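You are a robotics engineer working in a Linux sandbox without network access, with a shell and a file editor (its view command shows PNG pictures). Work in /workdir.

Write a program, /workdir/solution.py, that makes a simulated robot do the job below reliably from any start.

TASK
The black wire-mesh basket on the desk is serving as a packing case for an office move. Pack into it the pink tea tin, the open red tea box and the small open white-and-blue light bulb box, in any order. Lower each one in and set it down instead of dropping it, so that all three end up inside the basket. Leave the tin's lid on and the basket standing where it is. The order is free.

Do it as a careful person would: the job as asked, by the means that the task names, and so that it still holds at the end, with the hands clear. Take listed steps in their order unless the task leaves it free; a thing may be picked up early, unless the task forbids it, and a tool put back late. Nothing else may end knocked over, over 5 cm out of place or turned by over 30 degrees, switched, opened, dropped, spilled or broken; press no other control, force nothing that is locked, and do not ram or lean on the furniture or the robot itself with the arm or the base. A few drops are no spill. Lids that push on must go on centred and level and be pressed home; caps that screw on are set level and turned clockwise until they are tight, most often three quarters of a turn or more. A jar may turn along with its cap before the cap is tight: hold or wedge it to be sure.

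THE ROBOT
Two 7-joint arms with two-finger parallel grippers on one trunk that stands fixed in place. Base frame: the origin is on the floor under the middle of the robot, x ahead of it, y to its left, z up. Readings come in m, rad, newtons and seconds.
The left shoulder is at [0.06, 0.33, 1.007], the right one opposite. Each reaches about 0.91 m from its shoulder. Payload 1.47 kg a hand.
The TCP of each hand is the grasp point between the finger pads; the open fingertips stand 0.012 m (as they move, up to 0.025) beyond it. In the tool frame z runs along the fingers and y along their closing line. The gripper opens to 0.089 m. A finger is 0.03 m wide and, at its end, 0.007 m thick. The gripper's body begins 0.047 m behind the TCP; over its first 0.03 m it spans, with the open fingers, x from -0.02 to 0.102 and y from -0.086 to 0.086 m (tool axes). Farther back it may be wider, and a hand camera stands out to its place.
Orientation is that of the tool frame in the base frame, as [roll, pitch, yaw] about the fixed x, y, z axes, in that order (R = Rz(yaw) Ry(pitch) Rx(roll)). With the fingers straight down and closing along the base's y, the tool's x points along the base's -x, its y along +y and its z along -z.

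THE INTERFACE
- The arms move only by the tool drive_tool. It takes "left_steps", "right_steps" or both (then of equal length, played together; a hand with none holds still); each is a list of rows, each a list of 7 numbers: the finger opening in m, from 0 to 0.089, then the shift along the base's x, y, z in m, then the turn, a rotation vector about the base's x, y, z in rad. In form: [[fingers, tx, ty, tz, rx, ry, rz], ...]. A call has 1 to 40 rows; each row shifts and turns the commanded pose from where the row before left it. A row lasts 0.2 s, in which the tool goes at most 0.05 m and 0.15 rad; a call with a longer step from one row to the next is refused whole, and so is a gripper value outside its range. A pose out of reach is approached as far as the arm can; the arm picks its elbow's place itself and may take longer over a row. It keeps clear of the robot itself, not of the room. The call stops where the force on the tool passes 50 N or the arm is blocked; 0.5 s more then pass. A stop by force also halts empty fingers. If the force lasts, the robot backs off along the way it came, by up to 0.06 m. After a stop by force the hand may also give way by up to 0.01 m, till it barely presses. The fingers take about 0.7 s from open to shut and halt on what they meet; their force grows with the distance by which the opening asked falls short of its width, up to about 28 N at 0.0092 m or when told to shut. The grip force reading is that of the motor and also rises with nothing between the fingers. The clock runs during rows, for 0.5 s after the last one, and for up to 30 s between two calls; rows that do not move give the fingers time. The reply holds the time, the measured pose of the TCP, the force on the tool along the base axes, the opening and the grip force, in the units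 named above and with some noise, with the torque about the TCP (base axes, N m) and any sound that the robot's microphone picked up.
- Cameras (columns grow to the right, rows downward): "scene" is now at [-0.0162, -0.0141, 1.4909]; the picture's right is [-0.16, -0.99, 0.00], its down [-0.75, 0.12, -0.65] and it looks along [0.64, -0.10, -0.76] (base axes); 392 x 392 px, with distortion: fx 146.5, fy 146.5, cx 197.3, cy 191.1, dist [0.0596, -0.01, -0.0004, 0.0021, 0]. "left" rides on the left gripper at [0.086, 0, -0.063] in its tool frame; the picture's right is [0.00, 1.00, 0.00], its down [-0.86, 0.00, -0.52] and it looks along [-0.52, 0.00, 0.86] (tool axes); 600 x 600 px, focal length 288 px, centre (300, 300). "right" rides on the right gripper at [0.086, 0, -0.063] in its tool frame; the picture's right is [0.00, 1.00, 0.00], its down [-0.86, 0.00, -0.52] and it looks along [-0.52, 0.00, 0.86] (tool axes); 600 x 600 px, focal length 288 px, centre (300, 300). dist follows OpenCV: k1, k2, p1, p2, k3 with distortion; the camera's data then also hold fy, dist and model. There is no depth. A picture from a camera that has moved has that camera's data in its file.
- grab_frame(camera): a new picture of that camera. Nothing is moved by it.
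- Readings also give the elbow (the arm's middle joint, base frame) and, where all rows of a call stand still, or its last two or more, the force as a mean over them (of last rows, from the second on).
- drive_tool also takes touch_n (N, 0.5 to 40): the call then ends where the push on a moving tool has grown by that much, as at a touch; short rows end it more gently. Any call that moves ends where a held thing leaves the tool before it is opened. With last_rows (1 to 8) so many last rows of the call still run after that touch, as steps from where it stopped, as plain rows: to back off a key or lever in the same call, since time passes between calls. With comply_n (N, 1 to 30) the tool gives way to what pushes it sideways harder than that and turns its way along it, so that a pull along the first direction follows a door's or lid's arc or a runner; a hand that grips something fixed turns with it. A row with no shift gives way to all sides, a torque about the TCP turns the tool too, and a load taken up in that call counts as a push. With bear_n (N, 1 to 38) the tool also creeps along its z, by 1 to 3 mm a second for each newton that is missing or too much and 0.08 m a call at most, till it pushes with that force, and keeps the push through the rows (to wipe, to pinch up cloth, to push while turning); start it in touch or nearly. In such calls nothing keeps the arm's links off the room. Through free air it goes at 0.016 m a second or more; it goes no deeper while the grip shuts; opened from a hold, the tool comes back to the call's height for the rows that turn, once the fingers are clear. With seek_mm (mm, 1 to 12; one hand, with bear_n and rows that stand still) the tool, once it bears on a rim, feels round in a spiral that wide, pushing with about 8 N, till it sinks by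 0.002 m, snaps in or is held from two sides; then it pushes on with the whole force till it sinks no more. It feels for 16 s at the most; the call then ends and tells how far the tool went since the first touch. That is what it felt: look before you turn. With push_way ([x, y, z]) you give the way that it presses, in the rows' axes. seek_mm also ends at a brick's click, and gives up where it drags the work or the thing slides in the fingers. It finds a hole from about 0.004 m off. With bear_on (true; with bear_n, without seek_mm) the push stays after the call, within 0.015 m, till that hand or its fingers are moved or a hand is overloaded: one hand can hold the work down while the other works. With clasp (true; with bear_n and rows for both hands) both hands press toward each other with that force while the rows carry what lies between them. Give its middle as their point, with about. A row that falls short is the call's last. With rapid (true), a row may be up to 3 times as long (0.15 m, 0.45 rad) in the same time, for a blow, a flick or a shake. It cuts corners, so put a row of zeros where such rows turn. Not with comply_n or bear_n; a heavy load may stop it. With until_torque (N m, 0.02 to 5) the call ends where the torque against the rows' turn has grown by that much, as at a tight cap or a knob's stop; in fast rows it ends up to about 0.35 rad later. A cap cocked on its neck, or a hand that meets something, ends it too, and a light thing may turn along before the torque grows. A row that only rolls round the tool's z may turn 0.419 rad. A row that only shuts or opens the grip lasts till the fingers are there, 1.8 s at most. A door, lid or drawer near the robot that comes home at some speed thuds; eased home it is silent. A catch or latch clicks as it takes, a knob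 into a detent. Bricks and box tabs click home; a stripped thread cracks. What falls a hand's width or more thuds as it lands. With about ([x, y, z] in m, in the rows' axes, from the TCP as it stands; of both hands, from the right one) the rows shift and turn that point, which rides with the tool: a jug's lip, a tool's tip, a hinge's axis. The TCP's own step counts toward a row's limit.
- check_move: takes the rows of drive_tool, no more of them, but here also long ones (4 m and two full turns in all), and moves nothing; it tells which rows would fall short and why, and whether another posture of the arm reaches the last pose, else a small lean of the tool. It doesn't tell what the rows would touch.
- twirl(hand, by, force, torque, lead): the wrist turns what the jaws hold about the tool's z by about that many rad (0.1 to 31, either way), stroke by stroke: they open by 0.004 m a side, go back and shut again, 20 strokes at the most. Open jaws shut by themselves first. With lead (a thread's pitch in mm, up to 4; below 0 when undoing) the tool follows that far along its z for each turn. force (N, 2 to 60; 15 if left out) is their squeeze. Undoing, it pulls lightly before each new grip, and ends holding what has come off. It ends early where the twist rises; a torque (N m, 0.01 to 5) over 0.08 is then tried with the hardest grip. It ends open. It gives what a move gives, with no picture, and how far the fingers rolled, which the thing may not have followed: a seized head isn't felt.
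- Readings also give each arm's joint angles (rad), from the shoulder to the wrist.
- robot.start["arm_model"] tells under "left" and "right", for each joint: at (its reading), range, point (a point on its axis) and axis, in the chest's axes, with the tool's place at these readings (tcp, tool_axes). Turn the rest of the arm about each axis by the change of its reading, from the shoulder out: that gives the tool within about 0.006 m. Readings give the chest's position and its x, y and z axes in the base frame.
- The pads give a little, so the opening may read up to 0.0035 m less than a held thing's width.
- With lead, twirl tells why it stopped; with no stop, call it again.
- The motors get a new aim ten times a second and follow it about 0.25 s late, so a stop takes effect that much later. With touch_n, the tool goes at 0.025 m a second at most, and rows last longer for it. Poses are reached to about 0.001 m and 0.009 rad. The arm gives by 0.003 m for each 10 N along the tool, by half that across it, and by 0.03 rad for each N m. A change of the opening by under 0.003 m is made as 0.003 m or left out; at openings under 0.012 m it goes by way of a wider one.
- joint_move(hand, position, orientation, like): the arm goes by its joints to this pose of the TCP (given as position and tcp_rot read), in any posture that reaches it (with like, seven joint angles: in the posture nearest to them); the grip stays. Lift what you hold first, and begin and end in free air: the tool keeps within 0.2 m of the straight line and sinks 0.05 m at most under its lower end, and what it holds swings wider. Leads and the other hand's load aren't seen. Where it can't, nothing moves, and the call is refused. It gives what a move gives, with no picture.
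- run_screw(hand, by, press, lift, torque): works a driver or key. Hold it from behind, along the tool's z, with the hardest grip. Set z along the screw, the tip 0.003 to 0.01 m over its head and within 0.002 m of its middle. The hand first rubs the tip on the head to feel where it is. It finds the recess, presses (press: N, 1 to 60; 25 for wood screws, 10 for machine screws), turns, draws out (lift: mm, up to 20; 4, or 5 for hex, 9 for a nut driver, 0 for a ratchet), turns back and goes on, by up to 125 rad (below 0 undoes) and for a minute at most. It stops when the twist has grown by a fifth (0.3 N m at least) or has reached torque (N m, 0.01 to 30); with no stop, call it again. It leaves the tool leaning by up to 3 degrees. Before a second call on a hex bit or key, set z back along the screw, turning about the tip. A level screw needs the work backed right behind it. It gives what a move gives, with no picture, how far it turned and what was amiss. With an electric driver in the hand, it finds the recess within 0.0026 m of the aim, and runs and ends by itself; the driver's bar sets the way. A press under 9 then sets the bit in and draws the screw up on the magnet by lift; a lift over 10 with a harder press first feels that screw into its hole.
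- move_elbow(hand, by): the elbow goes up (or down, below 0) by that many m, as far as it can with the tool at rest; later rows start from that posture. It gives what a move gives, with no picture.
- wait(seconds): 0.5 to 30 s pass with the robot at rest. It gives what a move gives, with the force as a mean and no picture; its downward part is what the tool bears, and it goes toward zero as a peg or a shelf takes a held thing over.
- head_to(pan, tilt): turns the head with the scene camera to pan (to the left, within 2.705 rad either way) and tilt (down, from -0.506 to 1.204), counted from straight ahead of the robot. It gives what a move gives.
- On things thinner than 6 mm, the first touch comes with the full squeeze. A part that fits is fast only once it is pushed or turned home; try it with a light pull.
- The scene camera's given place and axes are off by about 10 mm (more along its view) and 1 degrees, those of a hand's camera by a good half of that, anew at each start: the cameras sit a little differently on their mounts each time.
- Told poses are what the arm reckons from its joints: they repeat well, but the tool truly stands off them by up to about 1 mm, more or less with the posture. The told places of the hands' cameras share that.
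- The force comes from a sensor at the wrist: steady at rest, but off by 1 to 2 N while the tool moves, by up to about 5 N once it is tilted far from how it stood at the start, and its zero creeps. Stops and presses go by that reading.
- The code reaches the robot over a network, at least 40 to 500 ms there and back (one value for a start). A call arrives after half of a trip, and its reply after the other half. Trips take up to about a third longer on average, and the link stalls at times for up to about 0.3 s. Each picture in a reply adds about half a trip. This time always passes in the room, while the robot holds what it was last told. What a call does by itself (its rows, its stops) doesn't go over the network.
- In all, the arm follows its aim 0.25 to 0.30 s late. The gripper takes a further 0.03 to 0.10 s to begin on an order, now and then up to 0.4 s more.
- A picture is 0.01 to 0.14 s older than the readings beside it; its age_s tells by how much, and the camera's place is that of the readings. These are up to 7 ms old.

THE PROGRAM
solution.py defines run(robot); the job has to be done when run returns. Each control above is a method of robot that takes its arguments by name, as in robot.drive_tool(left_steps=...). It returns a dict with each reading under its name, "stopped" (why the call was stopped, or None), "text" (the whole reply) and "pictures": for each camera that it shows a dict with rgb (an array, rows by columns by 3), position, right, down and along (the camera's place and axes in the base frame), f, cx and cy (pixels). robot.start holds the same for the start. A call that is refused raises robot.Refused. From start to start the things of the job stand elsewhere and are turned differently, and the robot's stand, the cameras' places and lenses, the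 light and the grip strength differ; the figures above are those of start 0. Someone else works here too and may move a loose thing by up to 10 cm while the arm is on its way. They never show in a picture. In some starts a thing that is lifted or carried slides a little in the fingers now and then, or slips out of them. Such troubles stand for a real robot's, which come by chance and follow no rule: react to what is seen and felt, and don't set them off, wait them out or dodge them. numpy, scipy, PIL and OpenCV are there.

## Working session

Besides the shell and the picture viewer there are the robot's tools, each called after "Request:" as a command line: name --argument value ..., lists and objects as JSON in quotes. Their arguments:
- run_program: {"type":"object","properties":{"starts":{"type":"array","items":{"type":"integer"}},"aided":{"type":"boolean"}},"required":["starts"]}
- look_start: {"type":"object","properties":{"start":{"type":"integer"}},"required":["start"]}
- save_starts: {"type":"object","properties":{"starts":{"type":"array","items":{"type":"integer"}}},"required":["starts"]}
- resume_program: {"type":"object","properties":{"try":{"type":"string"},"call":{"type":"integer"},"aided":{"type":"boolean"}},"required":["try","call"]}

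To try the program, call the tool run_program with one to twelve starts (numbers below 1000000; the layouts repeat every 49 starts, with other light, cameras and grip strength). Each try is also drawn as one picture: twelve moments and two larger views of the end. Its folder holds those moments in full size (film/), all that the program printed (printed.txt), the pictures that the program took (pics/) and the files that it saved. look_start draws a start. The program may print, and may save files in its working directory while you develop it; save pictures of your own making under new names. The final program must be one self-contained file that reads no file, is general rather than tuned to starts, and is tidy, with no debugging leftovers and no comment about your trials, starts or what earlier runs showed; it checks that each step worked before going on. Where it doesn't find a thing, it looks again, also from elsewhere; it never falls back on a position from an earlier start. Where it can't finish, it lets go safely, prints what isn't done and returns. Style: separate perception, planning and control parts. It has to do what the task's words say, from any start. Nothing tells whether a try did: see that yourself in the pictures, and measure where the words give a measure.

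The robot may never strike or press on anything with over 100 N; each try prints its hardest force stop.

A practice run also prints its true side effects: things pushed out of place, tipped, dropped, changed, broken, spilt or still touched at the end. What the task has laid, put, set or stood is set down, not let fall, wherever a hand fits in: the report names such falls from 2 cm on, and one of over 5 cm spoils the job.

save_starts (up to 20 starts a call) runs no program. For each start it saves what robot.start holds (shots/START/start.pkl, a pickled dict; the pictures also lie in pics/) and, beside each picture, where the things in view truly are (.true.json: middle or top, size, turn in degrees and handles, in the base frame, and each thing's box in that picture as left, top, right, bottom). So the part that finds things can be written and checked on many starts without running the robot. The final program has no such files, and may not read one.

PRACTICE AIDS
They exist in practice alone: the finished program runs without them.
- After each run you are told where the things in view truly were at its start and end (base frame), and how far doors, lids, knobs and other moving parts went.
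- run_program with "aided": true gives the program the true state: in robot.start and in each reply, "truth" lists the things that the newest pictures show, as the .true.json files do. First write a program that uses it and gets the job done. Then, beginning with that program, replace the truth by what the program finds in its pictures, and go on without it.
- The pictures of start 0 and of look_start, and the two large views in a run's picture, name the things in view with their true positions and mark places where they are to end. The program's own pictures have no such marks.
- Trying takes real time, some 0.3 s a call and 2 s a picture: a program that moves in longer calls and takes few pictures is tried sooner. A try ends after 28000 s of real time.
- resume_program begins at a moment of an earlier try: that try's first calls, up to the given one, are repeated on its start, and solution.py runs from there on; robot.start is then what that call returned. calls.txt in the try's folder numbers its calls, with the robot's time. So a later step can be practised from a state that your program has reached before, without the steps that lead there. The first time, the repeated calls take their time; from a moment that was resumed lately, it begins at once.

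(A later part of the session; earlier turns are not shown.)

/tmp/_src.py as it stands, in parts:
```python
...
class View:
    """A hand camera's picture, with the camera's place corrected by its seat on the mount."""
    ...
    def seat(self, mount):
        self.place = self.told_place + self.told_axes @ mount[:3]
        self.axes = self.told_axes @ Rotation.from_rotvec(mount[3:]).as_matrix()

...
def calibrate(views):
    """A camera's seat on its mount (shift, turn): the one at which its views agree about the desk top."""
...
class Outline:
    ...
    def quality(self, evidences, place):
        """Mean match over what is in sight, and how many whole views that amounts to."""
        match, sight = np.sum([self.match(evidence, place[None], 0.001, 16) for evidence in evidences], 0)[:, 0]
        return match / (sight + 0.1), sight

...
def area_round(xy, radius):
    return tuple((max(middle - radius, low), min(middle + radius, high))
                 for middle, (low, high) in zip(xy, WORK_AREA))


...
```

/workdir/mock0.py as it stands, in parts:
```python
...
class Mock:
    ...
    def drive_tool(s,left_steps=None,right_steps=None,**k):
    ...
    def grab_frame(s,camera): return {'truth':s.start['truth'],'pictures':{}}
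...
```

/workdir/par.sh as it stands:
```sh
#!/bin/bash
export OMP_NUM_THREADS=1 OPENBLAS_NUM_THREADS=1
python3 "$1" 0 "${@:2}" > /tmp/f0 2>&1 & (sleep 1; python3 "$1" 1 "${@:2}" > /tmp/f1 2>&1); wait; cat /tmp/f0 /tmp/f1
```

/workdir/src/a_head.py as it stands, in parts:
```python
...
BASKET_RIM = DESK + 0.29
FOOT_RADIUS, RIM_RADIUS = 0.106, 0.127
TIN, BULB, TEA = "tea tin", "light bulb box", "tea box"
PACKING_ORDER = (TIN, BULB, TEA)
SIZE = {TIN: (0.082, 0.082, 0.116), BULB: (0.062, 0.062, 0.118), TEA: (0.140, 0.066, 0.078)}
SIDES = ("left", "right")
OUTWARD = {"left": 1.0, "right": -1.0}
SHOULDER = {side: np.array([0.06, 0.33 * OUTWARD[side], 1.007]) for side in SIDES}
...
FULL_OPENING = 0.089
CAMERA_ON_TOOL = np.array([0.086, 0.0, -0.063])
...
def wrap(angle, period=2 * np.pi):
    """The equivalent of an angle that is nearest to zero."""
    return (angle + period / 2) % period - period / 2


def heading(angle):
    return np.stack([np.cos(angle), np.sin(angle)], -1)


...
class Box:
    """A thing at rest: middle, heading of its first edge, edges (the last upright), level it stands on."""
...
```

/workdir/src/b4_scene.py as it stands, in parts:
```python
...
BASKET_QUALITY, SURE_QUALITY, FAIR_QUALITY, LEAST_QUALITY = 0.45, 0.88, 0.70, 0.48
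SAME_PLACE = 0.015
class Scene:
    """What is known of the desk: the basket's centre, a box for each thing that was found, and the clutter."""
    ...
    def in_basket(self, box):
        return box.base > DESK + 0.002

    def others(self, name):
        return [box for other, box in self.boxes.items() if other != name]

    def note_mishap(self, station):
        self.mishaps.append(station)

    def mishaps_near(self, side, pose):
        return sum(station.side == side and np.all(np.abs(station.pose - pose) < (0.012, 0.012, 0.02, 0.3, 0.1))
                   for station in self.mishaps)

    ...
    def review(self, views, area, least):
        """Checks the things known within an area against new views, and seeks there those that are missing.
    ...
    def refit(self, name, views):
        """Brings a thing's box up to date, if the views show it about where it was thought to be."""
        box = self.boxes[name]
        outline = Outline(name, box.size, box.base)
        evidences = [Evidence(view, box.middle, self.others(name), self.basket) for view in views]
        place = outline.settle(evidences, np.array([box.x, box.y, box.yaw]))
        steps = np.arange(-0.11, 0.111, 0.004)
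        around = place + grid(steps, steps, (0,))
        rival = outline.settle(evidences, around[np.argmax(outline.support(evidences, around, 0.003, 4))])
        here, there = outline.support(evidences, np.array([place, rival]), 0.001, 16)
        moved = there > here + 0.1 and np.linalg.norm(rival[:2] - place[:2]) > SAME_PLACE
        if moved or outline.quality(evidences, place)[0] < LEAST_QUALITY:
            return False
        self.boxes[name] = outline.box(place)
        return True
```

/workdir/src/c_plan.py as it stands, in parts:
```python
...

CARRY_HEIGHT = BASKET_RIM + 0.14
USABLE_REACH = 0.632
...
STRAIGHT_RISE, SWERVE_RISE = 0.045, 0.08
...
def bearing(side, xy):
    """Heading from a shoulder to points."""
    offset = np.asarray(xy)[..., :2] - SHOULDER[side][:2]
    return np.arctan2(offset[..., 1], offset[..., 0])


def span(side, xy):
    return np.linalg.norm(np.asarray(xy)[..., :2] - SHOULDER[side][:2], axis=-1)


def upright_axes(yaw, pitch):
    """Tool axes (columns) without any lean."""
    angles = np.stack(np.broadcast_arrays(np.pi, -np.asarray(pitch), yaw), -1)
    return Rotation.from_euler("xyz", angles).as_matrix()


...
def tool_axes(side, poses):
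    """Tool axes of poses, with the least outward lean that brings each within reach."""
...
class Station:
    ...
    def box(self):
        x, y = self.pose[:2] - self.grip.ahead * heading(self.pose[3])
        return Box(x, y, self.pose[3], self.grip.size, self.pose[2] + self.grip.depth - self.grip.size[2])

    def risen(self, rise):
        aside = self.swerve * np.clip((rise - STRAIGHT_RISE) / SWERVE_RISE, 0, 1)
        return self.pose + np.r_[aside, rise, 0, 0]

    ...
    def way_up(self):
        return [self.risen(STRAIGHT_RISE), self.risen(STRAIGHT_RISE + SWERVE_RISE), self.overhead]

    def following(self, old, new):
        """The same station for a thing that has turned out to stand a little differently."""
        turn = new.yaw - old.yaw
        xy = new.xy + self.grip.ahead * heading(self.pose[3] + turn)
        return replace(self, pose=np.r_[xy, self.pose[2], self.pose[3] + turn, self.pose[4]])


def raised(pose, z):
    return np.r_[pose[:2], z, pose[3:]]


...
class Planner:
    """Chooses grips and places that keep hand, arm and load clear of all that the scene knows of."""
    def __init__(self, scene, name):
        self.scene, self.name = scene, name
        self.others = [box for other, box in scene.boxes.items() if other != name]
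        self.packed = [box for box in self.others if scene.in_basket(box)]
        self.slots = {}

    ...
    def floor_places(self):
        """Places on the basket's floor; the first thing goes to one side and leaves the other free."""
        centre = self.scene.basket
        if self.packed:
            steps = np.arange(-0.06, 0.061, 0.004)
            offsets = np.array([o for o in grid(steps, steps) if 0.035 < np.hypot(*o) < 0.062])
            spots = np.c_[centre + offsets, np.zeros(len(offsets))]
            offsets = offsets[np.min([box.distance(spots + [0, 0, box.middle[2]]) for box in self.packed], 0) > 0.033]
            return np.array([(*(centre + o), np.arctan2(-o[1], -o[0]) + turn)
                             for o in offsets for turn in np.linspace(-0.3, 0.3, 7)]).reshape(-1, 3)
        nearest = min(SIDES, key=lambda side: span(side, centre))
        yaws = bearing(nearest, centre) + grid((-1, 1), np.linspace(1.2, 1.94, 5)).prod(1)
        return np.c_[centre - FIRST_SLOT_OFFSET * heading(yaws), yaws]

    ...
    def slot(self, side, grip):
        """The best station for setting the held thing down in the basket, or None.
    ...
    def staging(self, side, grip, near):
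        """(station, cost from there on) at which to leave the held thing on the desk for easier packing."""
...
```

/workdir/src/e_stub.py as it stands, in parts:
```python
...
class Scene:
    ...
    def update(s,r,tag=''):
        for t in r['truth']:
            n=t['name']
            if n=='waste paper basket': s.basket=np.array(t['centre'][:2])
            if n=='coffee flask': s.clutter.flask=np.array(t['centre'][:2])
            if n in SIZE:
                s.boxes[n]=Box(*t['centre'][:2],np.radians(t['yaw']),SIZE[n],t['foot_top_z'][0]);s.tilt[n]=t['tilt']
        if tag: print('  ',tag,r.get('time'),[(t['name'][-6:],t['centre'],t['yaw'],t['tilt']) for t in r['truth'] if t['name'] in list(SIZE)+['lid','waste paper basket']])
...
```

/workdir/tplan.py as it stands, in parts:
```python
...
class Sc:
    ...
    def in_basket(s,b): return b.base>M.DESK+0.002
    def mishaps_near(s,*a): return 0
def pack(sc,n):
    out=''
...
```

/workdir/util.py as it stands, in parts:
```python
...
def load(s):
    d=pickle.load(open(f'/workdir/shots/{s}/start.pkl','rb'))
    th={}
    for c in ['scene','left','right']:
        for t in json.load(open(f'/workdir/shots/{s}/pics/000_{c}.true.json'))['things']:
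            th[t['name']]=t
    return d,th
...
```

```bash
cd /workdir && python3 - <<'EOF'
p='/workdir/src/b4_scene.py';s=open(p).read()
a=s.index("        moved = there > here");b=s.index("        self.boxes[name] = outline.box(place)\n        return True")
s=s[:a]+'''        place = rival if there > here + 0.1 else place
        if np.linalg.norm(place[:2] - box.xy) > SAME_PLACE or outline.quality(evidences, place)[0] < LEAST_QUALITY:
            return False
'''+s[b:]
open(p,'w').write(s)
p='/workdir/src/c_plan.py';s=open(p).read()
s=s.replace("CARRY_HEIGHT = BASKET_RIM + 0.14","CARRY_HEIGHT = BASKET_RIM + 0.15")
s=s.replace('''        self.others = [box for other, box in scene.boxes.items() if other != name]
''','''        self.others = scene.others(name)
''')
open(p,'w').write(s)
p='/workdir/tplan.py';s=open(p).read()
s=s.replace("    def mishaps_near(s,*a): return 0","    def mishaps_near(s,*a): return 0\n    def others(s,n): return [b for k,b in s.boxes.items() if k!=n]")
open(p,'w').write(s)
EOF
cat > src/d_ctrl.py <<'EOF'


# =============================================================================
# Control
# =============================================================================

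ROW_SHIFT, ROW_TURN, ROWS_PER_CALL = 0.045, 0.135, 40
CARRY_SHIFT, GENTLE_SHIFT, LANDING_SHIFT = 0.035, 0.005, 0.0025
TOUCH_FORCE = 3.5


class Hand:
    """One arm with its gripper and camera."""

    def __init__(self, robot, side):
        self.robot, self.side = robot, side
        self.reading = robot.start
        self.opening = FULL_OPENING
        self.mount = None
        yaw = np.arctan2(self.axes[1, 0], self.axes[0, 0])
        way = np.sign(robot.start["arm_model"][side]["axis"][6][2])
        wound = bearing(side, self.position) + way * self.read("joint angles")[6]
        self.pose = np.r_[self.position, wound + wrap(yaw - wound), 0.0]

    def read(self, what):
        return self.reading[f"{self.side}_{what}"]

    @property
    def position(self):
        return np.array(self.read("position"))

    @property
    def axes(self):
        return Rotation.from_euler("xyz", self.read("tcp_rot")).as_matrix()

    @property
    def gap(self):
        return self.read("finger_gap")

    def holds(self, grip):
        return self.opening == 0 and -0.014 < self.gap - grip.size[1] < 0.005

    def drive(self, rows, **options):
        rows = [[float(self.opening), *map(float, row)] for row in rows]
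        self.reading = self.robot.drive_tool(**{f"{self.side}_steps": rows}, **options)
        return self.reading["stopped"] is None

    def sample_path(self, waypoints, shift):
        """Poses from here through the waypoints, near enough to each other to be rows."""
        poses, start = [], np.r_[self.position, self.pose[3:]]
        for end in waypoints:
            count = int(np.linalg.norm(end[:3] - start[:3]) / shift) + 1
            while True:
                leg = np.linspace(start, end, count + 1)
                axes = Rotation.from_matrix(tool_axes(self.side, leg))
                if (axes[1:] * axes[:-1].inv()).magnitude().max() < ROW_TURN or count > 100:
                    break
                count += 1 + count // 8
            poses.extend(leg[1:])
            start = end
        return np.array(poses)

    def move(self, *waypoints, shift=ROW_SHIFT, **options):
        """Goes through the waypoints; tells whether it got to the last."""
        poses = self.sample_path([np.array(waypoint, float) for waypoint in waypoints], shift)
        axes = Rotation.from_matrix(tool_axes(self.side, poses))
        places = np.vstack([self.position, poses[:, :3]])
        turns = Rotation.concatenate([Rotation.from_matrix([self.axes]), axes])
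        rows = []
        for row in np.c_[np.diff(places, axis=0), (turns[1:] * turns[:-1].inv()).as_rotvec()]:
            parts = int(np.linalg.norm(row[3:]) / 0.145) + 1
            rows += [row / parts] * parts
        ran = all(self.drive(rows[first:first + ROWS_PER_CALL], **options)
                  for first in range(0, len(rows), ROWS_PER_CALL))
        off = (np.linalg.norm(poses[:, :3] - self.position, axis=1)
               + 0.1 * (axes * Rotation.from_matrix(self.axes).inv()).magnitude())
        arrived = ran and off[-1] < 0.012
        self.pose = poses[-1] if arrived else np.r_[self.position, poses[np.argmin(off), 3:]]
        return arrived

    def feel(self, *waypoints, shift=GENTLE_SHIFT):
        """Goes slowly through the waypoints and stops at a touch; tells whether the way was free."""
        return self.move(*waypoints, shift=shift, touch_n=TOUCH_FORCE)

    def retrace(self, station, shift=CARRY_SHIFT):
        """Goes up along what is left of a station's way."""
        ahead = [pose for pose in station.way_up if pose[2] > self.pose[2] + 0.002]
        return self.move(*ahead or [station.overhead], shift=shift)

    def travel(self, pose, shift=ROW_SHIFT):
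        """Goes to a pose that is higher than all things on the desk, first straight up if need be."""
        low = self.pose[2] < BASKET_RIM + 0.1
        return self.move(*[raised(self.pose, CARRY_HEIGHT)] * int(low), pose, shift=shift)

    def park(self):
        outward = OUTWARD[self.side]
        rest = np.array([0.30, 0.47 * outward, 1.22, 0.3 * outward, 0.2])
        if np.abs(self.pose - rest).max() > 0.02:
            self.travel(rest)

    def set_fingers(self, opening):
        self.opening = opening
        self.drive([np.zeros(6)] * 3)
        if opening > 0 and self.gap < opening - 0.003:
            self.drive([np.zeros(6)] * 3)

    def look(self):
        view = View(self.robot.grab_frame(camera=self.side)["pictures"][self.side], self.gap)
        if self.mount is not None:
            view.seat(self.mount)
        return view

    def look_from(self, poses):
        """A view from each of the poses; the first such tour also calibrates the camera."""
        self.opening = FULL_OPENING
        views = []
        for pose in poses:
            self.travel(pose)
            views.append(self.look())
        if self.mount is None:
            self.mount = calibrate(views)
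        return views
EOF
cat >> src/c_plan.py <<'EOF'


def camera_pose(place, yaw, pitch):
    """The hand's pose that has its camera at a place."""
    return np.r_[place - upright_axes(yaw, pitch) @ CAMERA_ON_TOOL, yaw, pitch]


DESK_TOURS = (
    ((0.45, 0.40, 1.32, -1.2, 0.30), (0.52, 0.15, 1.32, -0.3, 0.55),
     (0.42, 0.33, 1.30, 0.0, 0.80), (0.52, 0.50, 1.28, 1.0, 0.35)),
    ((0.42, 0.05, 1.30, -0.6, 0.70), (0.64, 0.22, 1.28, -0.3, 0.60),
     (0.64, 0.46, 1.28, 0.3, 0.60), (0.42, 0.64, 1.28, 0.6, 0.65)))


def desk_tour(side, tour):
    """Poses from which a hand's camera sees its half of the desk; tours give the left camera's place, yaw and pitch."""
    outward = OUTWARD[side]
    return [camera_pose([x, y * outward, z], yaw * outward, pitch) for x, y, z, yaw, pitch in tour]


def tour_round(side, xy, spread):
    """Poses from which a hand's camera looks down on a spot from three sides."""
    poses = []
    for out, aside in ((-0.5, -1.0), (0.5, 0.0), (-0.5, 1.0)):
        radius = np.clip(span(side, xy) + out * spread, 0.38, 0.68)
        angle = np.clip(bearing(side, xy) + aside * spread / radius, -1.1, 1.1)
        poses.append(camera_pose(np.r_[SHOULDER[side][:2] + radius * heading(angle), 1.28], angle, 0.55))
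    return poses


def nearer_side(xy):
    return min(SIDES, key=lambda side: span(side, xy))
EOF
python3 - <<'EOF'
p='/workdir/src/c_plan.py';s=open(p).read()
s=s.replace('''        nearest = min(SIDES, key=lambda side: span(side, centre))
        yaws = bearing(nearest, centre)''','''        yaws = bearing(nearer_side(centre), centre)''')
s=s.replace('''

def nearer_side(xy):
    return min(SIDES, key=lambda side: span(side, xy))
''','')
s=s.replace('''def upright_axes(''','''def nearer_side(xy):
    return min(SIDES, key=lambda side: span(side, xy))


def upright_axes(''',1)
open(p,'w').write(s)
EOF
cat > src/e_job.py <<'EOF'


# =============================================================================
# The job
# =============================================================================

TRIES_PER_THING = 8
HOVER, JUST_ABOVE = 0.11, 0.035
LANDING_ABOVE, LANDING_BELOW = 0.045, 0.014


class Setback(Exception):
    """A step did not work out and the hand is empty; the job looks round a spot and carries on."""

    def __init__(self, what, spot):
        super().__init__(what)
        self.spot = spot[:2]


class Job:
    """Packs the things one by one, with one arm at work at a time."""

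    def __init__(self, robot):
        self.hands = {side: Hand(robot, side) for side in SIDES}
        self.scene = Scene()
        self.set_in = set()
        self.tries = dict.fromkeys(PACKING_ORDER, 0)

    def call(self, side):
        """The hand of that side, with the other one out of its way."""
        for other in set(SIDES) - {side}:
            self.hands[other].park()
        return self.hands[side]

    def survey(self):
        """Looks over the whole desk, and again from elsewhere if anything is missing."""
        views = []
        for tour, least in zip(DESK_TOURS, (SURE_QUALITY, FAIR_QUALITY)):
            for side in ("right", "left"):
                views += self.call(side).look_from(desk_tour(side, tour))
            self.scene.survey(views, least)
            if len(self.scene.boxes) == len(SIZE):
                break

    def look_again(self, name, spot):
        """Looks round a spot, and into the basket if that is near; then, if need be, over the whole desk."""
        scene = self.scene
        views = []
        for xy, spread in [(spot, 0.14)] + [(scene.basket, 0.06)] * int(np.linalg.norm(spot - scene.basket) < 0.2):
            views += self.call(nearer_side(xy)).look_from(tour_round(nearer_side(xy), xy, spread))
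        scene.review(views, area_round(spot, 0.25), FAIR_QUALITY)
        if name not in scene.boxes:
            self.survey()

    def reach_round(self, hand, name, grasp):
        """Brings the open hand down round a thing, correcting its aim from pictures on the way."""
        scene = self.scene
        hand.opening = grasp.opening
        if not (hand.travel(grasp.overhead) and hand.move(grasp.risen(grasp.grip.depth + HOVER), shift=CARRY_SHIFT)):
            scene.note_mishap(grasp)
            raise Setback(f"the hand did not get to the {name}", grasp.pose)
        for rises in ((grasp.grip.depth + JUST_ABOVE,), (STRAIGHT_RISE, 0.0), ()):
            expected = scene.boxes[name]
            if not scene.refit(name, [hand.look()]):
                hand.retrace(grasp)
                raise Setback(f"the {name} is not where it was", expected.xy)
            if rises:
                grasp = grasp.following(expected, scene.boxes[name])
                if not hand.feel(*map(grasp.risen, rises)):
                    scene.note_mishap(grasp)
                    hand.retrace(grasp)
                    raise Setback(f"the hand met something on its way round the {name}", grasp.pose)
        return grasp

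    def take(self, hand, name, grasp):
        """Grips a thing and lifts it above the basket's rim."""
        hand.set_fingers(0.0)
        if not hand.holds(grasp.grip):
            self.scene.note_mishap(grasp)
            hand.set_fingers(grasp.opening)
            hand.retrace(grasp)
            raise Setback(f"the fingers did not close properly on the {name}", grasp.pose)
        hand.retrace(grasp)
        self.check_hold(hand, name, grasp)

    def check_hold(self, hand, name, station):
        if not hand.holds(station.grip):
            spot = hand.position[:2]
            hand.set_fingers(station.opening)
            hand.travel(raised(hand.pose, CARRY_HEIGHT))
            self.scene.boxes[name] = station.box
            if not (self.scene.in_basket(station.box) and np.linalg.norm(spot - self.scene.basket) < FOOT_RADIUS):
                del self.scene.boxes[name]
            raise Setback(f"the {name} slipped out of the fingers", spot)

    def lower(self, hand, name, station, above):
        """Carries the held thing to a station and feels its way down. Tells whether it came to
        rest there, or at most so much higher; if not, it is lifted again."""
        arrived = hand.travel(station.overhead, CARRY_SHIFT)
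        self.check_hold(hand, name, station)
        if arrived:
            touched = (not hand.feel(*station.way_up[1::-1], station.risen(0.02))
                       or not hand.feel(station.risen(-LANDING_BELOW), shift=LANDING_SHIFT))
            self.check_hold(hand, name, station)
            if touched and hand.position[2] - station.pose[2] < above:
                return True
        self.scene.note_mishap(station)
        hand.retrace(station)
        self.check_hold(hand, name, station)
        return False

    def let_go(self, hand, name, station):
        """Frees the thing, draws the hand up and checks that the thing stands where it was put."""
        self.scene.boxes[name] = station.box
        hand.set_fingers(station.opening)
        hand.move(raised(hand.pose, max(hand.pose[2] + 0.02, station.pose[2] + STRAIGHT_RISE)), shift=0.012)
        hand.move(station.risen(station.grip.depth + HOVER), shift=CARRY_SHIFT)
        views = [hand.look()]
        hand.retrace(station)
        if not self.scene.refit(name, views + [hand.look()]):
            raise Setback(f"the {name} does not stand as it was put", station.pose)

    def transfer(self, name, grasp, into_basket):
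        """Moves a thing into the basket or to a handier spot; failing that, puts it back."""
        hand = self.call(grasp.side)
        grasp = self.reach_round(hand, name, grasp)
        self.take(hand, name, grasp)
        for _ in range(3):
            planner = Planner(self.scene, name)
            station = (planner.slot(hand.side, grasp.grip) if into_basket
                       else planner.staging(hand.side, grasp.grip, grasp.pose[:2])[0])
            if station and self.lower(hand, name, station, LANDING_ABOVE):
                if into_basket:
                    self.set_in.add(name)
                return self.let_go(hand, name, station)
        self.lower(hand, name, grasp, np.inf)
        self.let_go(hand, name, grasp)
        raise Setback(f"the way down was not free for the {name}", self.scene.basket)

    def is_packed(self, name):
        return name in self.scene.boxes and self.scene.in_basket(self.scene.boxes[name])

    def next_move(self):
        """(name, grasp, whether into the basket) of the first thing that can be moved on, or None.
        Things that stand tall go first, to be the base for the others."""
        boxes = self.scene.boxes
        waiting = [name for name in PACKING_ORDER if name in boxes and self.tries[name] < TRIES_PER_THING
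                   and not (name in self.set_in and self.is_packed(name))]
        for name in sorted(waiting, key=lambda name: (name == TEA, boxes[name].size != SIZE[name])):
            grasp, into_basket = Planner(self.scene, name).next_move(boxes[name])
            if grasp:
                return name, grasp, into_basket
        return None

    def pack(self):
        self.survey()
        while move := self.next_move():
            name = move[0]
            self.tries[name] += 1
            try:
                self.transfer(*move)
            except Setback as setback:
                print(f"Looking again: {setback}.")
                self.look_again(name, setback.spot)

    def finish(self):
        for hand in self.hands.values():
            hand.park()
        for name in PACKING_ORDER:
            if not self.is_packed(name):
                print(f"Not done: the {name} is not in the basket.")


def run(robot):
    job = Job(robot)
    job.pack()
    job.finish()
EOF
cat > src/dev.py <<'EOF'


# ---- development recorder
import pickle, traceback, time as _time
class Recorder:
    def __init__(s, robot):
        s.r = robot; s.start = robot.start; s.Refused = robot.Refused; s.log = [('start', {}, s.strip(robot.start))]; s.t = 0; s.truth = {}
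    def strip(s, r):
        r = dict(r)
        if 'pictures' in r: r['pictures'] = {c: {k: v for k, v in p.items() if k != 'rgb'} for c, p in r['pictures'].items()}
        return r
    def __getattr__(s, n):
        def f(**k):
            r = getattr(s.r, n)(**k); s.log.append((n, k, s.strip(r))); s.t = r.get('time') or s.t
            if 'truth' in r and n == 'grab_frame': s.truth.update({t['name']: t for t in r['truth']})
            if r.get('stopped') and 'changed by as much' not in r['stopped']: note('STOP', r['stopped'][:150])
            for l in r.get('text', '').split('\n'):
                if l.startswith('heard') or 'short' in l: note(l[:200])
            return r
        return f
def note(*a): print(f'{REC.t:6.1f} #{len(REC.log)-1}', *a, file=DEV)
def show(x):
    if isinstance(x, Box): return f'Box({x.x:.3f},{x.y:.3f},{np.degrees(x.yaw):.0f},h{x.size[2]},b{x.base:.3f})'
    if isinstance(x, Station): return f'{x.side}{np.round(x.pose,3)} d{x.grip.depth} a{x.grip.ahead:.3f} room{x.room:.3f} cost{x.cost:.1f}'
    if isinstance(x, Hand): return f'{x.side}@{np.round(x.position,3)} gap{x.gap}'
    if isinstance(x, (list, tuple)): return '[' + ','.join(map(show, x)) + ']'
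    if isinstance(x, View): return 'v'
    if isinstance(x, (float, np.ndarray)): return str(np.round(x, 3))
    return str(x)
def err(sc, n):
    if n not in sc.boxes: return 'nobox'
    b = sc.boxes[n]; t = REC.truth.get(n)
    return show(b) + (f" err{np.round((b.xy-t['centre'][:2])*1000)} tilt{t['tilt']} z{t['centre'][2]}" if t else '')
def trace(cls, name, after=None):
    f = getattr(cls, name)
    def g(self, *a, **k):
        r = f(self, *a, **k); note(name, show([x for x in a if not isinstance(x, list)]), '->', show(r), after(self, *a) if after else ''); return r
    setattr(cls, name, g)
trace(Scene, 'refit', lambda s, n, *a: err(s, n)); trace(Scene, 'seek', lambda s, n, *a: err(s, n)); trace(Scene, 'survey', lambda s, *a: show(s.basket))
trace(Job, 'next_move'); trace(Job, 'lower'); trace(Job, 'take')
_cand = candidates
def candidates(*a):
    r = _cand(*a); note('  cand', a[0], round(a[3], 3), show(r[:4])); return r
_sb = Setback.__init__
def _init(s, what, spot): note('SETBACK', what, show(spot)); _sb(s, what, spot)
Setback.__init__ = _init
_run = run
def run(robot):
    global REC, DEV
    REC = Recorder(robot); DEV = open('dev.txt', 'w', buffering=1)
    try: _run(REC)
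    except Exception: print(traceback.format_exc()[-900:])
    finally: pickle.dump(REC.log, open('log.pkl', 'wb'))
EOF
cat > build.sh <<'EOF'
#!/bin/bash
cd /workdir; cat src/a_head.py src/b*.py src/c_plan.py src/d_ctrl.py src/e_job.py "$@" > solution.py; python3 -m py_compile solution.py && wc -l solution.py
EOF
chmod +x build.sh; mv src/e_stub.py e_stub.py; ./build.sh src/dev.py; python3 -c "import solution"; python3 --version; python3 -m pyflakes solution.py 2>&1 | head; ./par.sh tplan.py | grep -c "NOPLAN\|LOOP"
```

```text
1328 solution.py
Python 3.13.15
python3.13: No module named pyflakes
0
```

Request:
run_program --starts '[0,14,6]' --aided true

```text
start 0: the program ran to its end; ended at 122 s after 51 calls; force stops 0; side effects: none; picture: runs/011_start0/film.png
truly, at the start (base frame, m): tea tin middle [0.581, -0.492, 0.806], turned -144.0 degrees; waste paper basket middle [0.534, -0.084, 0.895], turned 32.0 degrees; tea box middle [0.425, -0.493, 0.789], turned -155.0 degrees; light bulb box middle [0.468, 0.305, 0.809], turned 107.0 degrees
truly, at the end (base frame, m): tea tin middle [0.514, -0.057, 0.81], turned 128.0 degrees; waste paper basket middle [0.534, -0.084, 0.895], turned 32.0 degrees; tea box middle [0.425, -0.493, 0.789], turned -155.0 degrees; light bulb box middle [0.488, 0.254, 0.809], turned 108.0 degrees
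truly, parts that move: menu mouse button slides from 0 (shut) to 1 (open) mm: -0 at the start, -0 to -0 on the way, -0 at the end; scroll wheel turns from 0 (shut) to 360 (open) degrees: -0 at the start, -0 to -0 on the way, -0 at the end; main mouse button slides from 0 (shut) to 1 (open) mm: -0 at the start, -0 to -0 on the way, -0 at the end; monitor screen turns from 0 (shut) to 20 (open) degrees: -0.1 at the start, -0.1 to -0.1 on the way, -0.1 at the end; touchpad slides from 0 (shut) to 1 (open) mm: -0 at the start, -0 to -0 on the way, -0 at the end
Looking again: the light bulb box is not where it was.
solution.py", line 425, in candidates
    spots = cells[slim.colours(overview, cells)[:, 0] > 0.6]
                  ~~~~~~~~~~~~^^^^^^^^^^^^^^^^^
  File "solution.py", line 367, in colours
    sums = sum(evidence.colours_at(core) for evidence in evidences)
  File "solution.py", line 367, in <genexpr>
    sums = sum(evidence.colours_at(core) for evidence in evidences)
               ~~~~~~~~~~~~~~~~~~~^^^^^^
  File "solution.py", line 296, in colours_at
    visible = pick(self.mask, pixels)[..., None].astype(np.float32)
              ~~~~^^^^^^^^^^^^^^^^^^^
  File "solution.py", line 121, in pick
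    values = cv2.remap(image, padded, None, cv2.INTER_LINEAR).reshape(-1, *image.shape[2:])
             ~~~~~~~~~^^^^^^^^^^^^^^^^^^^^^^^^^^^^^^^^^^^^^^^
cv2.error: OpenCV(4.12.0) /io/opencv/modules/imgproc/src/imgwarp.cpp:1703: error: (-215:Assertion failed) !_map1.empty() in function 'remap'

start 14: the program ran to its end; ended at 186 s after 77 calls; force stops 0; side effects: none; picture: runs/011_start14/film.png
truly, at the start (base frame, m): tea tin middle [0.501, -0.418, 0.806], turned 69.0 degrees; waste paper basket middle [0.534, -0.21, 0.895], turned -92.0 degrees; tea box middle [0.49, -0.559, 0.789], turned 24.0 degrees; light bulb box middle [0.491, 0.004, 0.809], turned 4.0 degrees
truly, at the end (base frame, m): tea tin middle [0.519, -0.179, 0.81], turned 115.0 degrees; waste paper basket middle [0.534, -0.21, 0.895], turned -92.0 degrees; tea box middle [0.528, -0.196, 0.912], turned -66.0 degrees; light bulb box middle [0.553, -0.255, 0.813], turned 22.0 degrees
truly, parts that move: menu mouse button slides from 0 (shut) to 1 (open) mm: -0 at the start, -0 to -0 on the way, -0 at the end; scroll wheel turns from 0 (shut) to 360 (open) degrees: -0 at the start, -0 to -0 on the way, -0 at the end; main mouse button slides from 0 (shut) to 1 (open) mm: -0 at the start, -0 to -0 on the way, -0 at the end; touchpad slides from 0 (shut) to 1 (open) mm: -0 at the start, -0 to -0 on the way, -0 at the end

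start 6: the program ran to its end; ended at 261 s after 97 calls; force stops 0; side effects: none; picture: runs/011_start6/film.png
truly, at the start (base frame, m): tea tin middle [0.491, -0.24, 0.806], turned -41.0 degrees; waste paper basket middle [0.643, 0.191, 0.895], turned 86.0 degrees; tea box middle [0.61, -0.061, 0.789], turned 24.0 degrees; light bulb box middle [0.484, 0.41, 0.809], turned -25.0 degrees
truly, at the end (base frame, m): tea tin middle [0.649, 0.231, 0.81], turned 178.0 degrees; waste paper basket middle [0.645, 0.193, 0.895], turned 86.0 degrees; tea box middle [0.647, 0.212, 0.912], turned -93.0 degrees; light bulb box middle [0.644, 0.141, 0.813], turned -3.0 degrees
truly, parts that move: touchpad slides from 0 (shut) to 1 (open) mm: -0 at the start, -0 to -0 on the way, -0 at the end; control key slides from 0 (shut) to 1 (open) mm: -0 at the start, -0 to -0 on the way, -0 at the end; function key slides from 0 (shut) to 1 (open) mm: -0 at the start, -0 to -0 on the way, -0 at the end; menu key slides from 0 (shut) to 1 (open) mm: -0 at the start, -0 to -0 on the way, -0 at the end; alt key slides from 0 (shut) to 1 (open) mm: -0 at the start, -0 to -0 on the way, -0 at the end; shift key slides from 0 (shut) to 1 (open) mm: -0 at the start, -0 to -0 on the way, -0 at the end; letter z key slides from 0 (shut) to 1 (open) mm: -0 at the start, -0 to -0 on the way, -0 at the end; letter x key slides from 0 (shut) to 1 (open) mm: -0 at the start, -0 to -0 on the way, -0 at the end
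```

```bash
cd /workdir && cat runs/011_start0/dev.txt | cut -c1-250; echo; cat runs/011_start14/dev.txt | cut -c1-250; echo; cat runs/011_start6/dev.txt | cut -c1-250
```

```text
  30.7 #18   cand tea tin 0.75 [[1.174,Box(0.583,-0.491,37,h0.116,b0.750)],[0.629,Box(0.588,-0.508,125,h0.082,b0.750)],[0.587,Box(0.592,-0.505,34,h0.116,b0.750)],[0.383,Box(0.605,-0.508,138,h0.082,b0.750)]]
  30.7 #18 seek [tea tin,[[0.34,0.86],[-0.85,0.85]],0.88] -> True Box(0.583,-0.491,37,h0.116,b0.750) err[2. 1.] tilt0 z0.806
  30.7 #18   cand tea box 0.75 [[1.183,Box(0.428,-0.494,25,h0.078,b0.750)],[0.761,Box(0.431,-0.501,26,h0.066,b0.750)],[0.583,Box(0.453,-0.482,29,h0.14,b0.750)],[0.522,Box(0.405,-0.505,23,h0.078,b0.750)]]
  30.7 #18 seek [tea box,[[0.34,0.86],[-0.85,0.85]],0.88] -> True Box(0.428,-0.494,25,h0.078,b0.750) err[ 3. -1.] tilt0 z0.789
  30.7 #18   cand light bulb box 0.75 [[1.144,Box(0.469,0.303,16,h0.118,b0.750)],[0.703,Box(0.730,0.794,62,h0.062,b0.750)],[0.646,Box(0.713,0.770,65,h0.118,b0.750)],[0.565,Box(0.462,0.324,104,h0.062,b0.750)]]
  30.7 #18 seek [light bulb box,[[0.34,0.86],[-0.85,0.85]],0.88] -> True Box(0.469,0.303,16,h0.118,b0.750) err[ 1. -2.] tilt0 z0.809
  30.7 #18 survey [0.88] -> None [ 0.536 -0.085]
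  30.7 #18 next_move [] -> [tea tin,right[ 0.591 -0.485  0.842  0.644  0.   ] d0.024 a0.010 room0.035 cost0.0,True] 
  56.8 #22 refit [tea tin] -> True Box(0.582,-0.492,37,h0.116,b0.750) err[ 1. -0.] tilt0 z0.806
  60.9 #24 refit [tea tin] -> True Box(0.581,-0.492,36,h0.116,b0.750) err[ 0. -0.] tilt0 z0.806
  64.8 #26 refit [tea tin] -> True Box(0.580,-0.493,34,h0.116,b0.750) err[-1. -1.] tilt0 z0.806
  70.6 #28 take [right@[ 0.589 -0.488  1.189] gap0.0812,tea tin,right[ 0.589 -0.487  0.842  0.629  0.   ] d0.024 a0.010 room0.035 cost0.0] -> None 
  91.7 #32 lower [right@[ 0.52  -0.064  0.847] gap0.0812,tea tin,right[ 0.52  -0.064  0.847 -0.91   0.   ] d0.024 a0.010 room0.016 cost0.4,0.045] -> True 
  97.9 #38 refit [tea tin] -> True Box(0.514,-0.057,-53,h0.116,b0.755) err[-0.  0.] tilt0 z0.81
  97.9 #38 next_move [] -> [light bulb box,left[0.479 0.306 0.844 0.271 0.   ] d0.024 a0.010 room0.082 cost0.0,True] 
 107.7 #42 refit [light bulb box] -> True Box(0.469,0.304,19,h0.118,b0.750) err[ 1. -1.] tilt0 z0.809
 111.8 #44 refit [light bulb box] -> False Box(0.469,0.304,19,h0.118,b0.750) err[-19.  50.] tilt0 z0.809
 114.8 #45 SETBACK the light bulb box is not where it was [0.469 0.304]
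 121.7 #51 refit [light bulb box] -> False Box(0.469,0.304,19,h0.118,b0.750) err[-19.  50.] tilt0 z0.809
 121.7 #51   cand light bulb box 0.75 [[1.064,Box(0.489,0.252,19,h0.118,b0.750)]]

  30.7 #18   cand tea tin 0.75 [[1.228,Box(0.501,-0.419,70,h0.116,b0.750)],[0.54,Box(0.490,-0.434,69,h0.082,b0.750)],[0.519,Box(0.507,-0.405,67,h0.116,b0.750)],[0.499,Box(0.519,-0.423,157,h0.082,b0.750)]]
  30.7 #18 seek [tea tin,[[0.34,0.86],[-0.85,0.85]],0.88] -> True Box(0.501,-0.419,70,h0.116,b0.750) err[ 0. -1.] tilt0 z0.806
  30.7 #18   cand tea box 0.75 [[1.115,Box(0.490,-0.558,24,h0.078,b0.750)],[0.692,Box(0.475,-0.564,24,h0.078,b0.750)],[0.668,Box(0.493,-0.565,25,h0.066,b0.750)],[0.59,Box(0.488,-0.551,19,h0.066,b0.750)]]
  30.7 #18 seek [tea box,[[0.34,0.86],[-0.85,0.85]],0.88] -> True Box(0.490,-0.558,24,h0.078,b0.750) err[-0.  1.] tilt0 z0.789
  30.7 #18   cand light bulb box 0.75 [[1.077,Box(0.490,0.002,5,h0.118,b0.750)],[0.699,Box(0.783,0.692,61,h0.062,b0.750)],[0.586,Box(0.509,0.787,7,h0.062,b0.750)],[0.566,Box(0.743,-0.719,30,h0.118,b0.750)]]
  30.7 #18 seek [light bulb box,[[0.34,0.86],[-0.85,0.85]],0.88] -> True Box(0.490,0.002,5,h0.118,b0.750) err[-1. -2.] tilt0 z0.809
  30.7 #18 survey [0.88] -> None [ 0.534 -0.21 ]
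  30.7 #18 next_move [] -> [tea tin,right[ 0.498 -0.428  0.842 -1.927  0.   ] d0.024 a0.010 room0.028 cost0.0,True] 
  56.6 #22 refit [tea tin] -> True Box(0.502,-0.418,70,h0.116,b0.750) err[1. 0.] tilt0 z0.806
  61.0 #24 refit [tea tin] -> True Box(0.502,-0.417,70,h0.116,b0.750) err[1. 1.] tilt0 z0.806
  64.8 #26 refit [tea tin] -> True Box(0.502,-0.417,70,h0.116,b0.750) err[1. 1.] tilt0 z0.806
  69.9 #28 take [right@[ 0.493 -0.466  1.189] gap0.0813,tea tin,right[ 0.499 -0.426  0.842 -1.917  0.   ] d0.024 a0.010 room0.028 cost0.0] -> None 
  89.4 #32 lower [right@[ 0.523 -0.187  0.846] gap0.0813,tea tin,right[ 0.523 -0.186  0.847 -1.137  0.   ] d0.024 a0.010 room0.016 cost0.4,0.045] -> True 
  95.5 #38 refit [tea tin] -> True Box(0.519,-0.178,-66,h0.116,b0.755) err[0. 1.] tilt0 z0.81
  95.5 #38 next_move [] -> [light bulb box,right[0.489 0.012 0.844 1.655 0.   ] d0.024 a0.010 room0.040 cost0.0,True] 
 103.3 #41 refit [light bulb box] -> True Box(0.490,0.001,3,h0.118,b0.750) err[-1. -3.] tilt0 z0.809
 107.7 #43 refit [light bulb box] -> True Box(0.489,0.002,1,h0.118,b0.750) err[-2. -2.] tilt0 z0.809
 111.5 #45 refit [light bulb box] -> True Box(0.490,0.000,5,h0.118,b0.750) err[-1. -4.] tilt0 z0.809
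 116.9 #47 take [right@[0.48  0.051 1.191] gap0.0612,light bulb box,right[0.489 0.012 0.844 1.597 0.   ] d0.024 a0.010 room0.040 cost0.0] -> None 
 135.6 #51 lower [right@[ 0.551 -0.249  0.857] gap0.0604,light bulb box,right[ 0.55  -0.249  0.849  1.966  0.   ] d0.024 a0.010 room0.014 cost0.6,0.045] -> True 
 141.9 #57 refit [light bulb box] -> True Box(0.552,-0.258,111,h0.118,b0.755) err[-1. -3.] tilt0 z0.813
 141.9 #57 next_move [] -> [tea box,right[ 0.499 -0.553  0.804  0.426  0.   ] d0.024 a0.010 room0.042 cost0.0,True] 
 147.8 #60 refit [tea box] -> True Box(0.489,-0.561,25,h0.078,b0.750) err[-1. -2.] tilt0 z0.789
 152.0 #62 refit [tea box] -> True Box(0.488,-0.561,25,h0.078,b0.750) err[-2. -2.] tilt0 z0.789
 155.8 #64 refit [tea box] -> True Box(0.488,-0.561,25,h0.078,b0.750) err[-2. -2.] tilt0 z0.789
 161.2 #66 take [right@[ 0.497 -0.558  1.189] gap0.0642,tea box,right[ 0.497 -0.557  0.804  0.431  0.   ] d0.024 a0.010 room0.042 cost0.0] -> None 
 177.6 #70 lower [right@[ 0.531 -0.204  0.939] gap0.0638,tea box,right[ 0.531 -0.204  0.927 -1.151  0.   ] d0.024 a0.010 room0.019 cost0.1,0.045] -> True 
 183.2 #76 refit [tea box] -> True Box(0.525,-0.192,-64,h0.078,b0.873) err[-3.  4.] tilt3 z0.912
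 183.2 #76 next_move [] -> None 

  33.1 #18   cand tea tin 0.75 [[1.167,Box(0.492,-0.239,49,h0.116,b0.750)],[0.488,Box(0.503,-0.225,48,h0.116,b0.750)],[0.426,Box(0.479,-0.255,55,h0.116,b0.750)],[0.416,Box(0.501,-0.221,55,h0.082,b0.750)]]
  33.1 #18 seek [tea tin,[[0.34,0.86],[-0.85,0.85]],0.88] -> True Box(0.492,-0.239,49,h0.116,b0.750) err[1. 1.] tilt0 z0.806
  33.1 #18   cand tea box 0.75 [[1.048,Box(0.610,-0.061,24,h0.078,b0.750)],[0.693,Box(0.613,-0.065,25,h0.066,b0.750)],[0.546,Box(0.605,-0.043,26,h0.066,b0.750)],[0.42,Box(0.605,-0.045,25,h0.078,b0.750)]]
  33.1 #18 seek [tea box,[[0.34,0.86],[-0.85,0.85]],0.88] -> True Box(0.610,-0.061,24,h0.078,b0.750) err[0. 0.] tilt0 z0.789
  33.1 #18   cand light bulb box 0.75 [[1.121,Box(0.483,0.411,65,h0.118,b0.750)],[0.674,Box(0.783,0.746,63,h0.062,b0.750)],[0.656,Box(0.511,0.841,6,h0.062,b0.750)],[0.538,Box(0.479,0.838,13,h0.118,b0.750)]]
  33.1 #18 seek [light bulb box,[[0.34,0.86],[-0.85,0.85]],0.88] -> True Box(0.483,0.411,65,h0.118,b0.750) err[-1.  1.] tilt0 z0.809
  33.1 #18 survey [0.88] -> None [0.646 0.193]
  33.1 #18 next_move [] -> [tea tin,right[ 0.498 -0.231  0.842  0.863  0.   ] d0.024 a0.010 room0.065 cost0.0,False] 
  57.2 #22 refit [tea tin] -> True Box(0.490,-0.240,49,h0.116,b0.750) err[-1. -0.] tilt0 z0.806
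  61.7 #24 refit [tea tin] -> True Box(0.490,-0.241,49,h0.116,b0.750) err[-1. -1.] tilt0 z0.806
  65.8 #26 refit [tea tin] -> True Box(0.489,-0.241,51,h0.116,b0.750) err[-2. -1.] tilt0 z0.806
  71.3 #28 take [right@[ 0.496 -0.233  1.19 ] gap0.0811,tea tin,right[ 0.496 -0.233  0.842  0.863  0.   ] d0.024 a0.010 room0.065 cost0.0] -> None 
  94.5 #32 lower [right@[0.499 0.03  0.843] gap0.0811,tea tin,right[ 0.498  0.03   0.842 -1.742  0.   ] d0.024 a0.010 room0.037 cost0.3,0.045] -> True 
 101.7 #38 refit [tea tin] -> True Box(0.500,0.041,-101,h0.116,b0.750) err[0. 2.] tilt0 z0.806
 101.7 #38 next_move [] -> [tea tin,left[ 0.498  0.031  0.842 -1.756  0.   ] d0.024 a0.010 room0.041 cost0.0,True] 
 114.3 #42 refit [tea tin] -> True Box(0.501,0.038,-101,h0.116,b0.750) err[ 1. -1.] tilt0 z0.806
 119.1 #44 refit [tea tin] -> True Box(0.502,0.038,-100,h0.116,b0.750) err[ 2. -1.] tilt0 z0.806
 123.3 #46 refit [tea tin] -> True Box(0.502,0.038,-100,h0.116,b0.750) err[ 2. -1.] tilt0 z0.806
 128.9 #48 take [left@[ 0.472 -0.002  1.19 ] gap0.0811,tea tin,left[ 0.5    0.028  0.842 -1.737  0.   ] d0.024 a0.010 room0.041 cost0.0] -> None 
 149.3 #52 lower [left@[0.648 0.218 0.847] gap0.0811,tea tin,left[ 0.647  0.218  0.847 -1.616  0.   ] d0.024 a0.010 room0.016 cost0.4,0.045] -> True 
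 156.3 #58 refit [tea tin] -> True Box(0.649,0.228,-93,h0.116,b0.755) err[ 1. -1.] tilt0 z0.81
 156.3 #58 next_move [] -> [light bulb box,left[0.488 0.42  0.844 1.129 0.   ] d0.024 a0.010 room0.067 cost0.0,True] 
 164.8 #61 refit [light bulb box] -> True Box(0.483,0.413,63,h0.118,b0.750) err[-1.  3.] tilt0 z0.809
 169.5 #63 refit [light bulb box] -> True Box(0.483,0.413,63,h0.118,b0.750) err[-1.  3.] tilt0 z0.809
 173.5 #65 refit [light bulb box] -> True Box(0.483,0.413,63,h0.118,b0.750) err[-1.  3.] tilt0 z0.809
 179.2 #67 take [left@[0.488 0.422 1.189] gap0.0611,light bulb box,left[0.488 0.422 0.844 1.103 0.   ] d0.024 a0.010 room0.067 cost0.0] -> None 
 199.6 #71 lower [left@[0.643 0.151 0.849] gap0.0611,light bulb box,left[0.642 0.15  0.849 1.494 0.   ] d0.024 a0.010 room0.015 cost0.6,0.045] -> True 
 207.4 #77 refit [light bulb box] -> True Box(0.640,0.142,84,h0.118,b0.755) err[-2.  3.] tilt0 z0.813
 207.4 #77 next_move [] -> [tea box,left[ 0.62  -0.056  0.804  0.423  0.   ] d0.024 a0.010 room0.040 cost0.4,True] 
 214.2 #80 refit [tea box] -> True Box(0.612,-0.060,24,h0.078,b0.750) err[2. 1.] tilt0 z0.789
 219.0 #82 refit [tea box] -> True Box(0.612,-0.061,25,h0.078,b0.750) err[2. 0.] tilt0 z0.789
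 223.2 #84 refit [tea box] -> True Box(0.610,-0.054,24,h0.078,b0.750) err[0. 7.] tilt0 z0.789
 230.0 #86 take [left@[ 0.621 -0.058  1.189] gap0.0645,tea box,left[ 0.621 -0.056  0.804  0.434  0.   ] d0.024 a0.010 room0.040 cost0.4] -> None 
 248.4 #90 lower [left@[0.647 0.2   0.93 ] gap0.0645,tea box,left[ 0.647  0.2    0.927 -1.616  0.   ] d0.024 a0.010 room0.018 cost0.2,0.045] -> True 
 255.9 #96 refit [tea box] -> True Box(0.646,0.209,-93,h0.078,b0.873) err[-1. -3.] tilt3 z0.912
 255.9 #96 next_move [] -> None 
```

```bash
cd /workdir && cat > trk.py <<'EOF'
import pickle,sys
L=pickle.load(open(f'/workdir/runs/{sys.argv[1]}/log.pkl','rb'));last={}
for i,(n,k,r) in enumerate(L):
    ch=[]
    for t in r.get('truth',[]) if n in('grab_frame','start') else []:
        v=(t['centre'],t['yaw'],t['tilt'])
        if t['name'] in('waste paper basket','tea tin','tea box','light bulb box','lid') and last.get(t['name'])!=v: last[t['name']]=v;ch.append((t['name'],v))
    if n=='drive_tool' and len(sys.argv)>2 and int(sys.argv[2])<=i<=int(sys.argv[3]):
        s='left' if 'left_steps' in k else 'right'
        print(i,r['time'],s,len(k[s+'_steps']),r[s+'_position'],r[s+'_tcp_rot'],'F',r[s+'_wrist_force'],'T',r[s+'_wrist_torque'],'gap',r[s+'_finger_gap'],'el',r[s+'_elbow'],(r['stopped'] or '')[:60])
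    if ch: print(i,n,ch)
EOF
python3 trk.py 011_start6 46 97
```

```text
0 start [('tea tin', ([0.491, -0.24, 0.806], -41.0, 0)), ('waste paper basket', ([0.643, 0.191, 0.895], 86.0, 0)), ('tea box', ([0.61, -0.061, 0.789], 24.0, 0)), ('light bulb box', ([0.484, 0.41, 0.809], -25.0, 0))]
3 grab_frame [('lid', ([0.491, -0.24, 0.857], -41.0, 0))]Traceback (most recent call last):
  File "/workdir/trk.py", line 6, in <module>
    v=(t['centre'],t['yaw'],t['tilt'])
                   ~^^^^^^^
KeyError: 'yaw'
```

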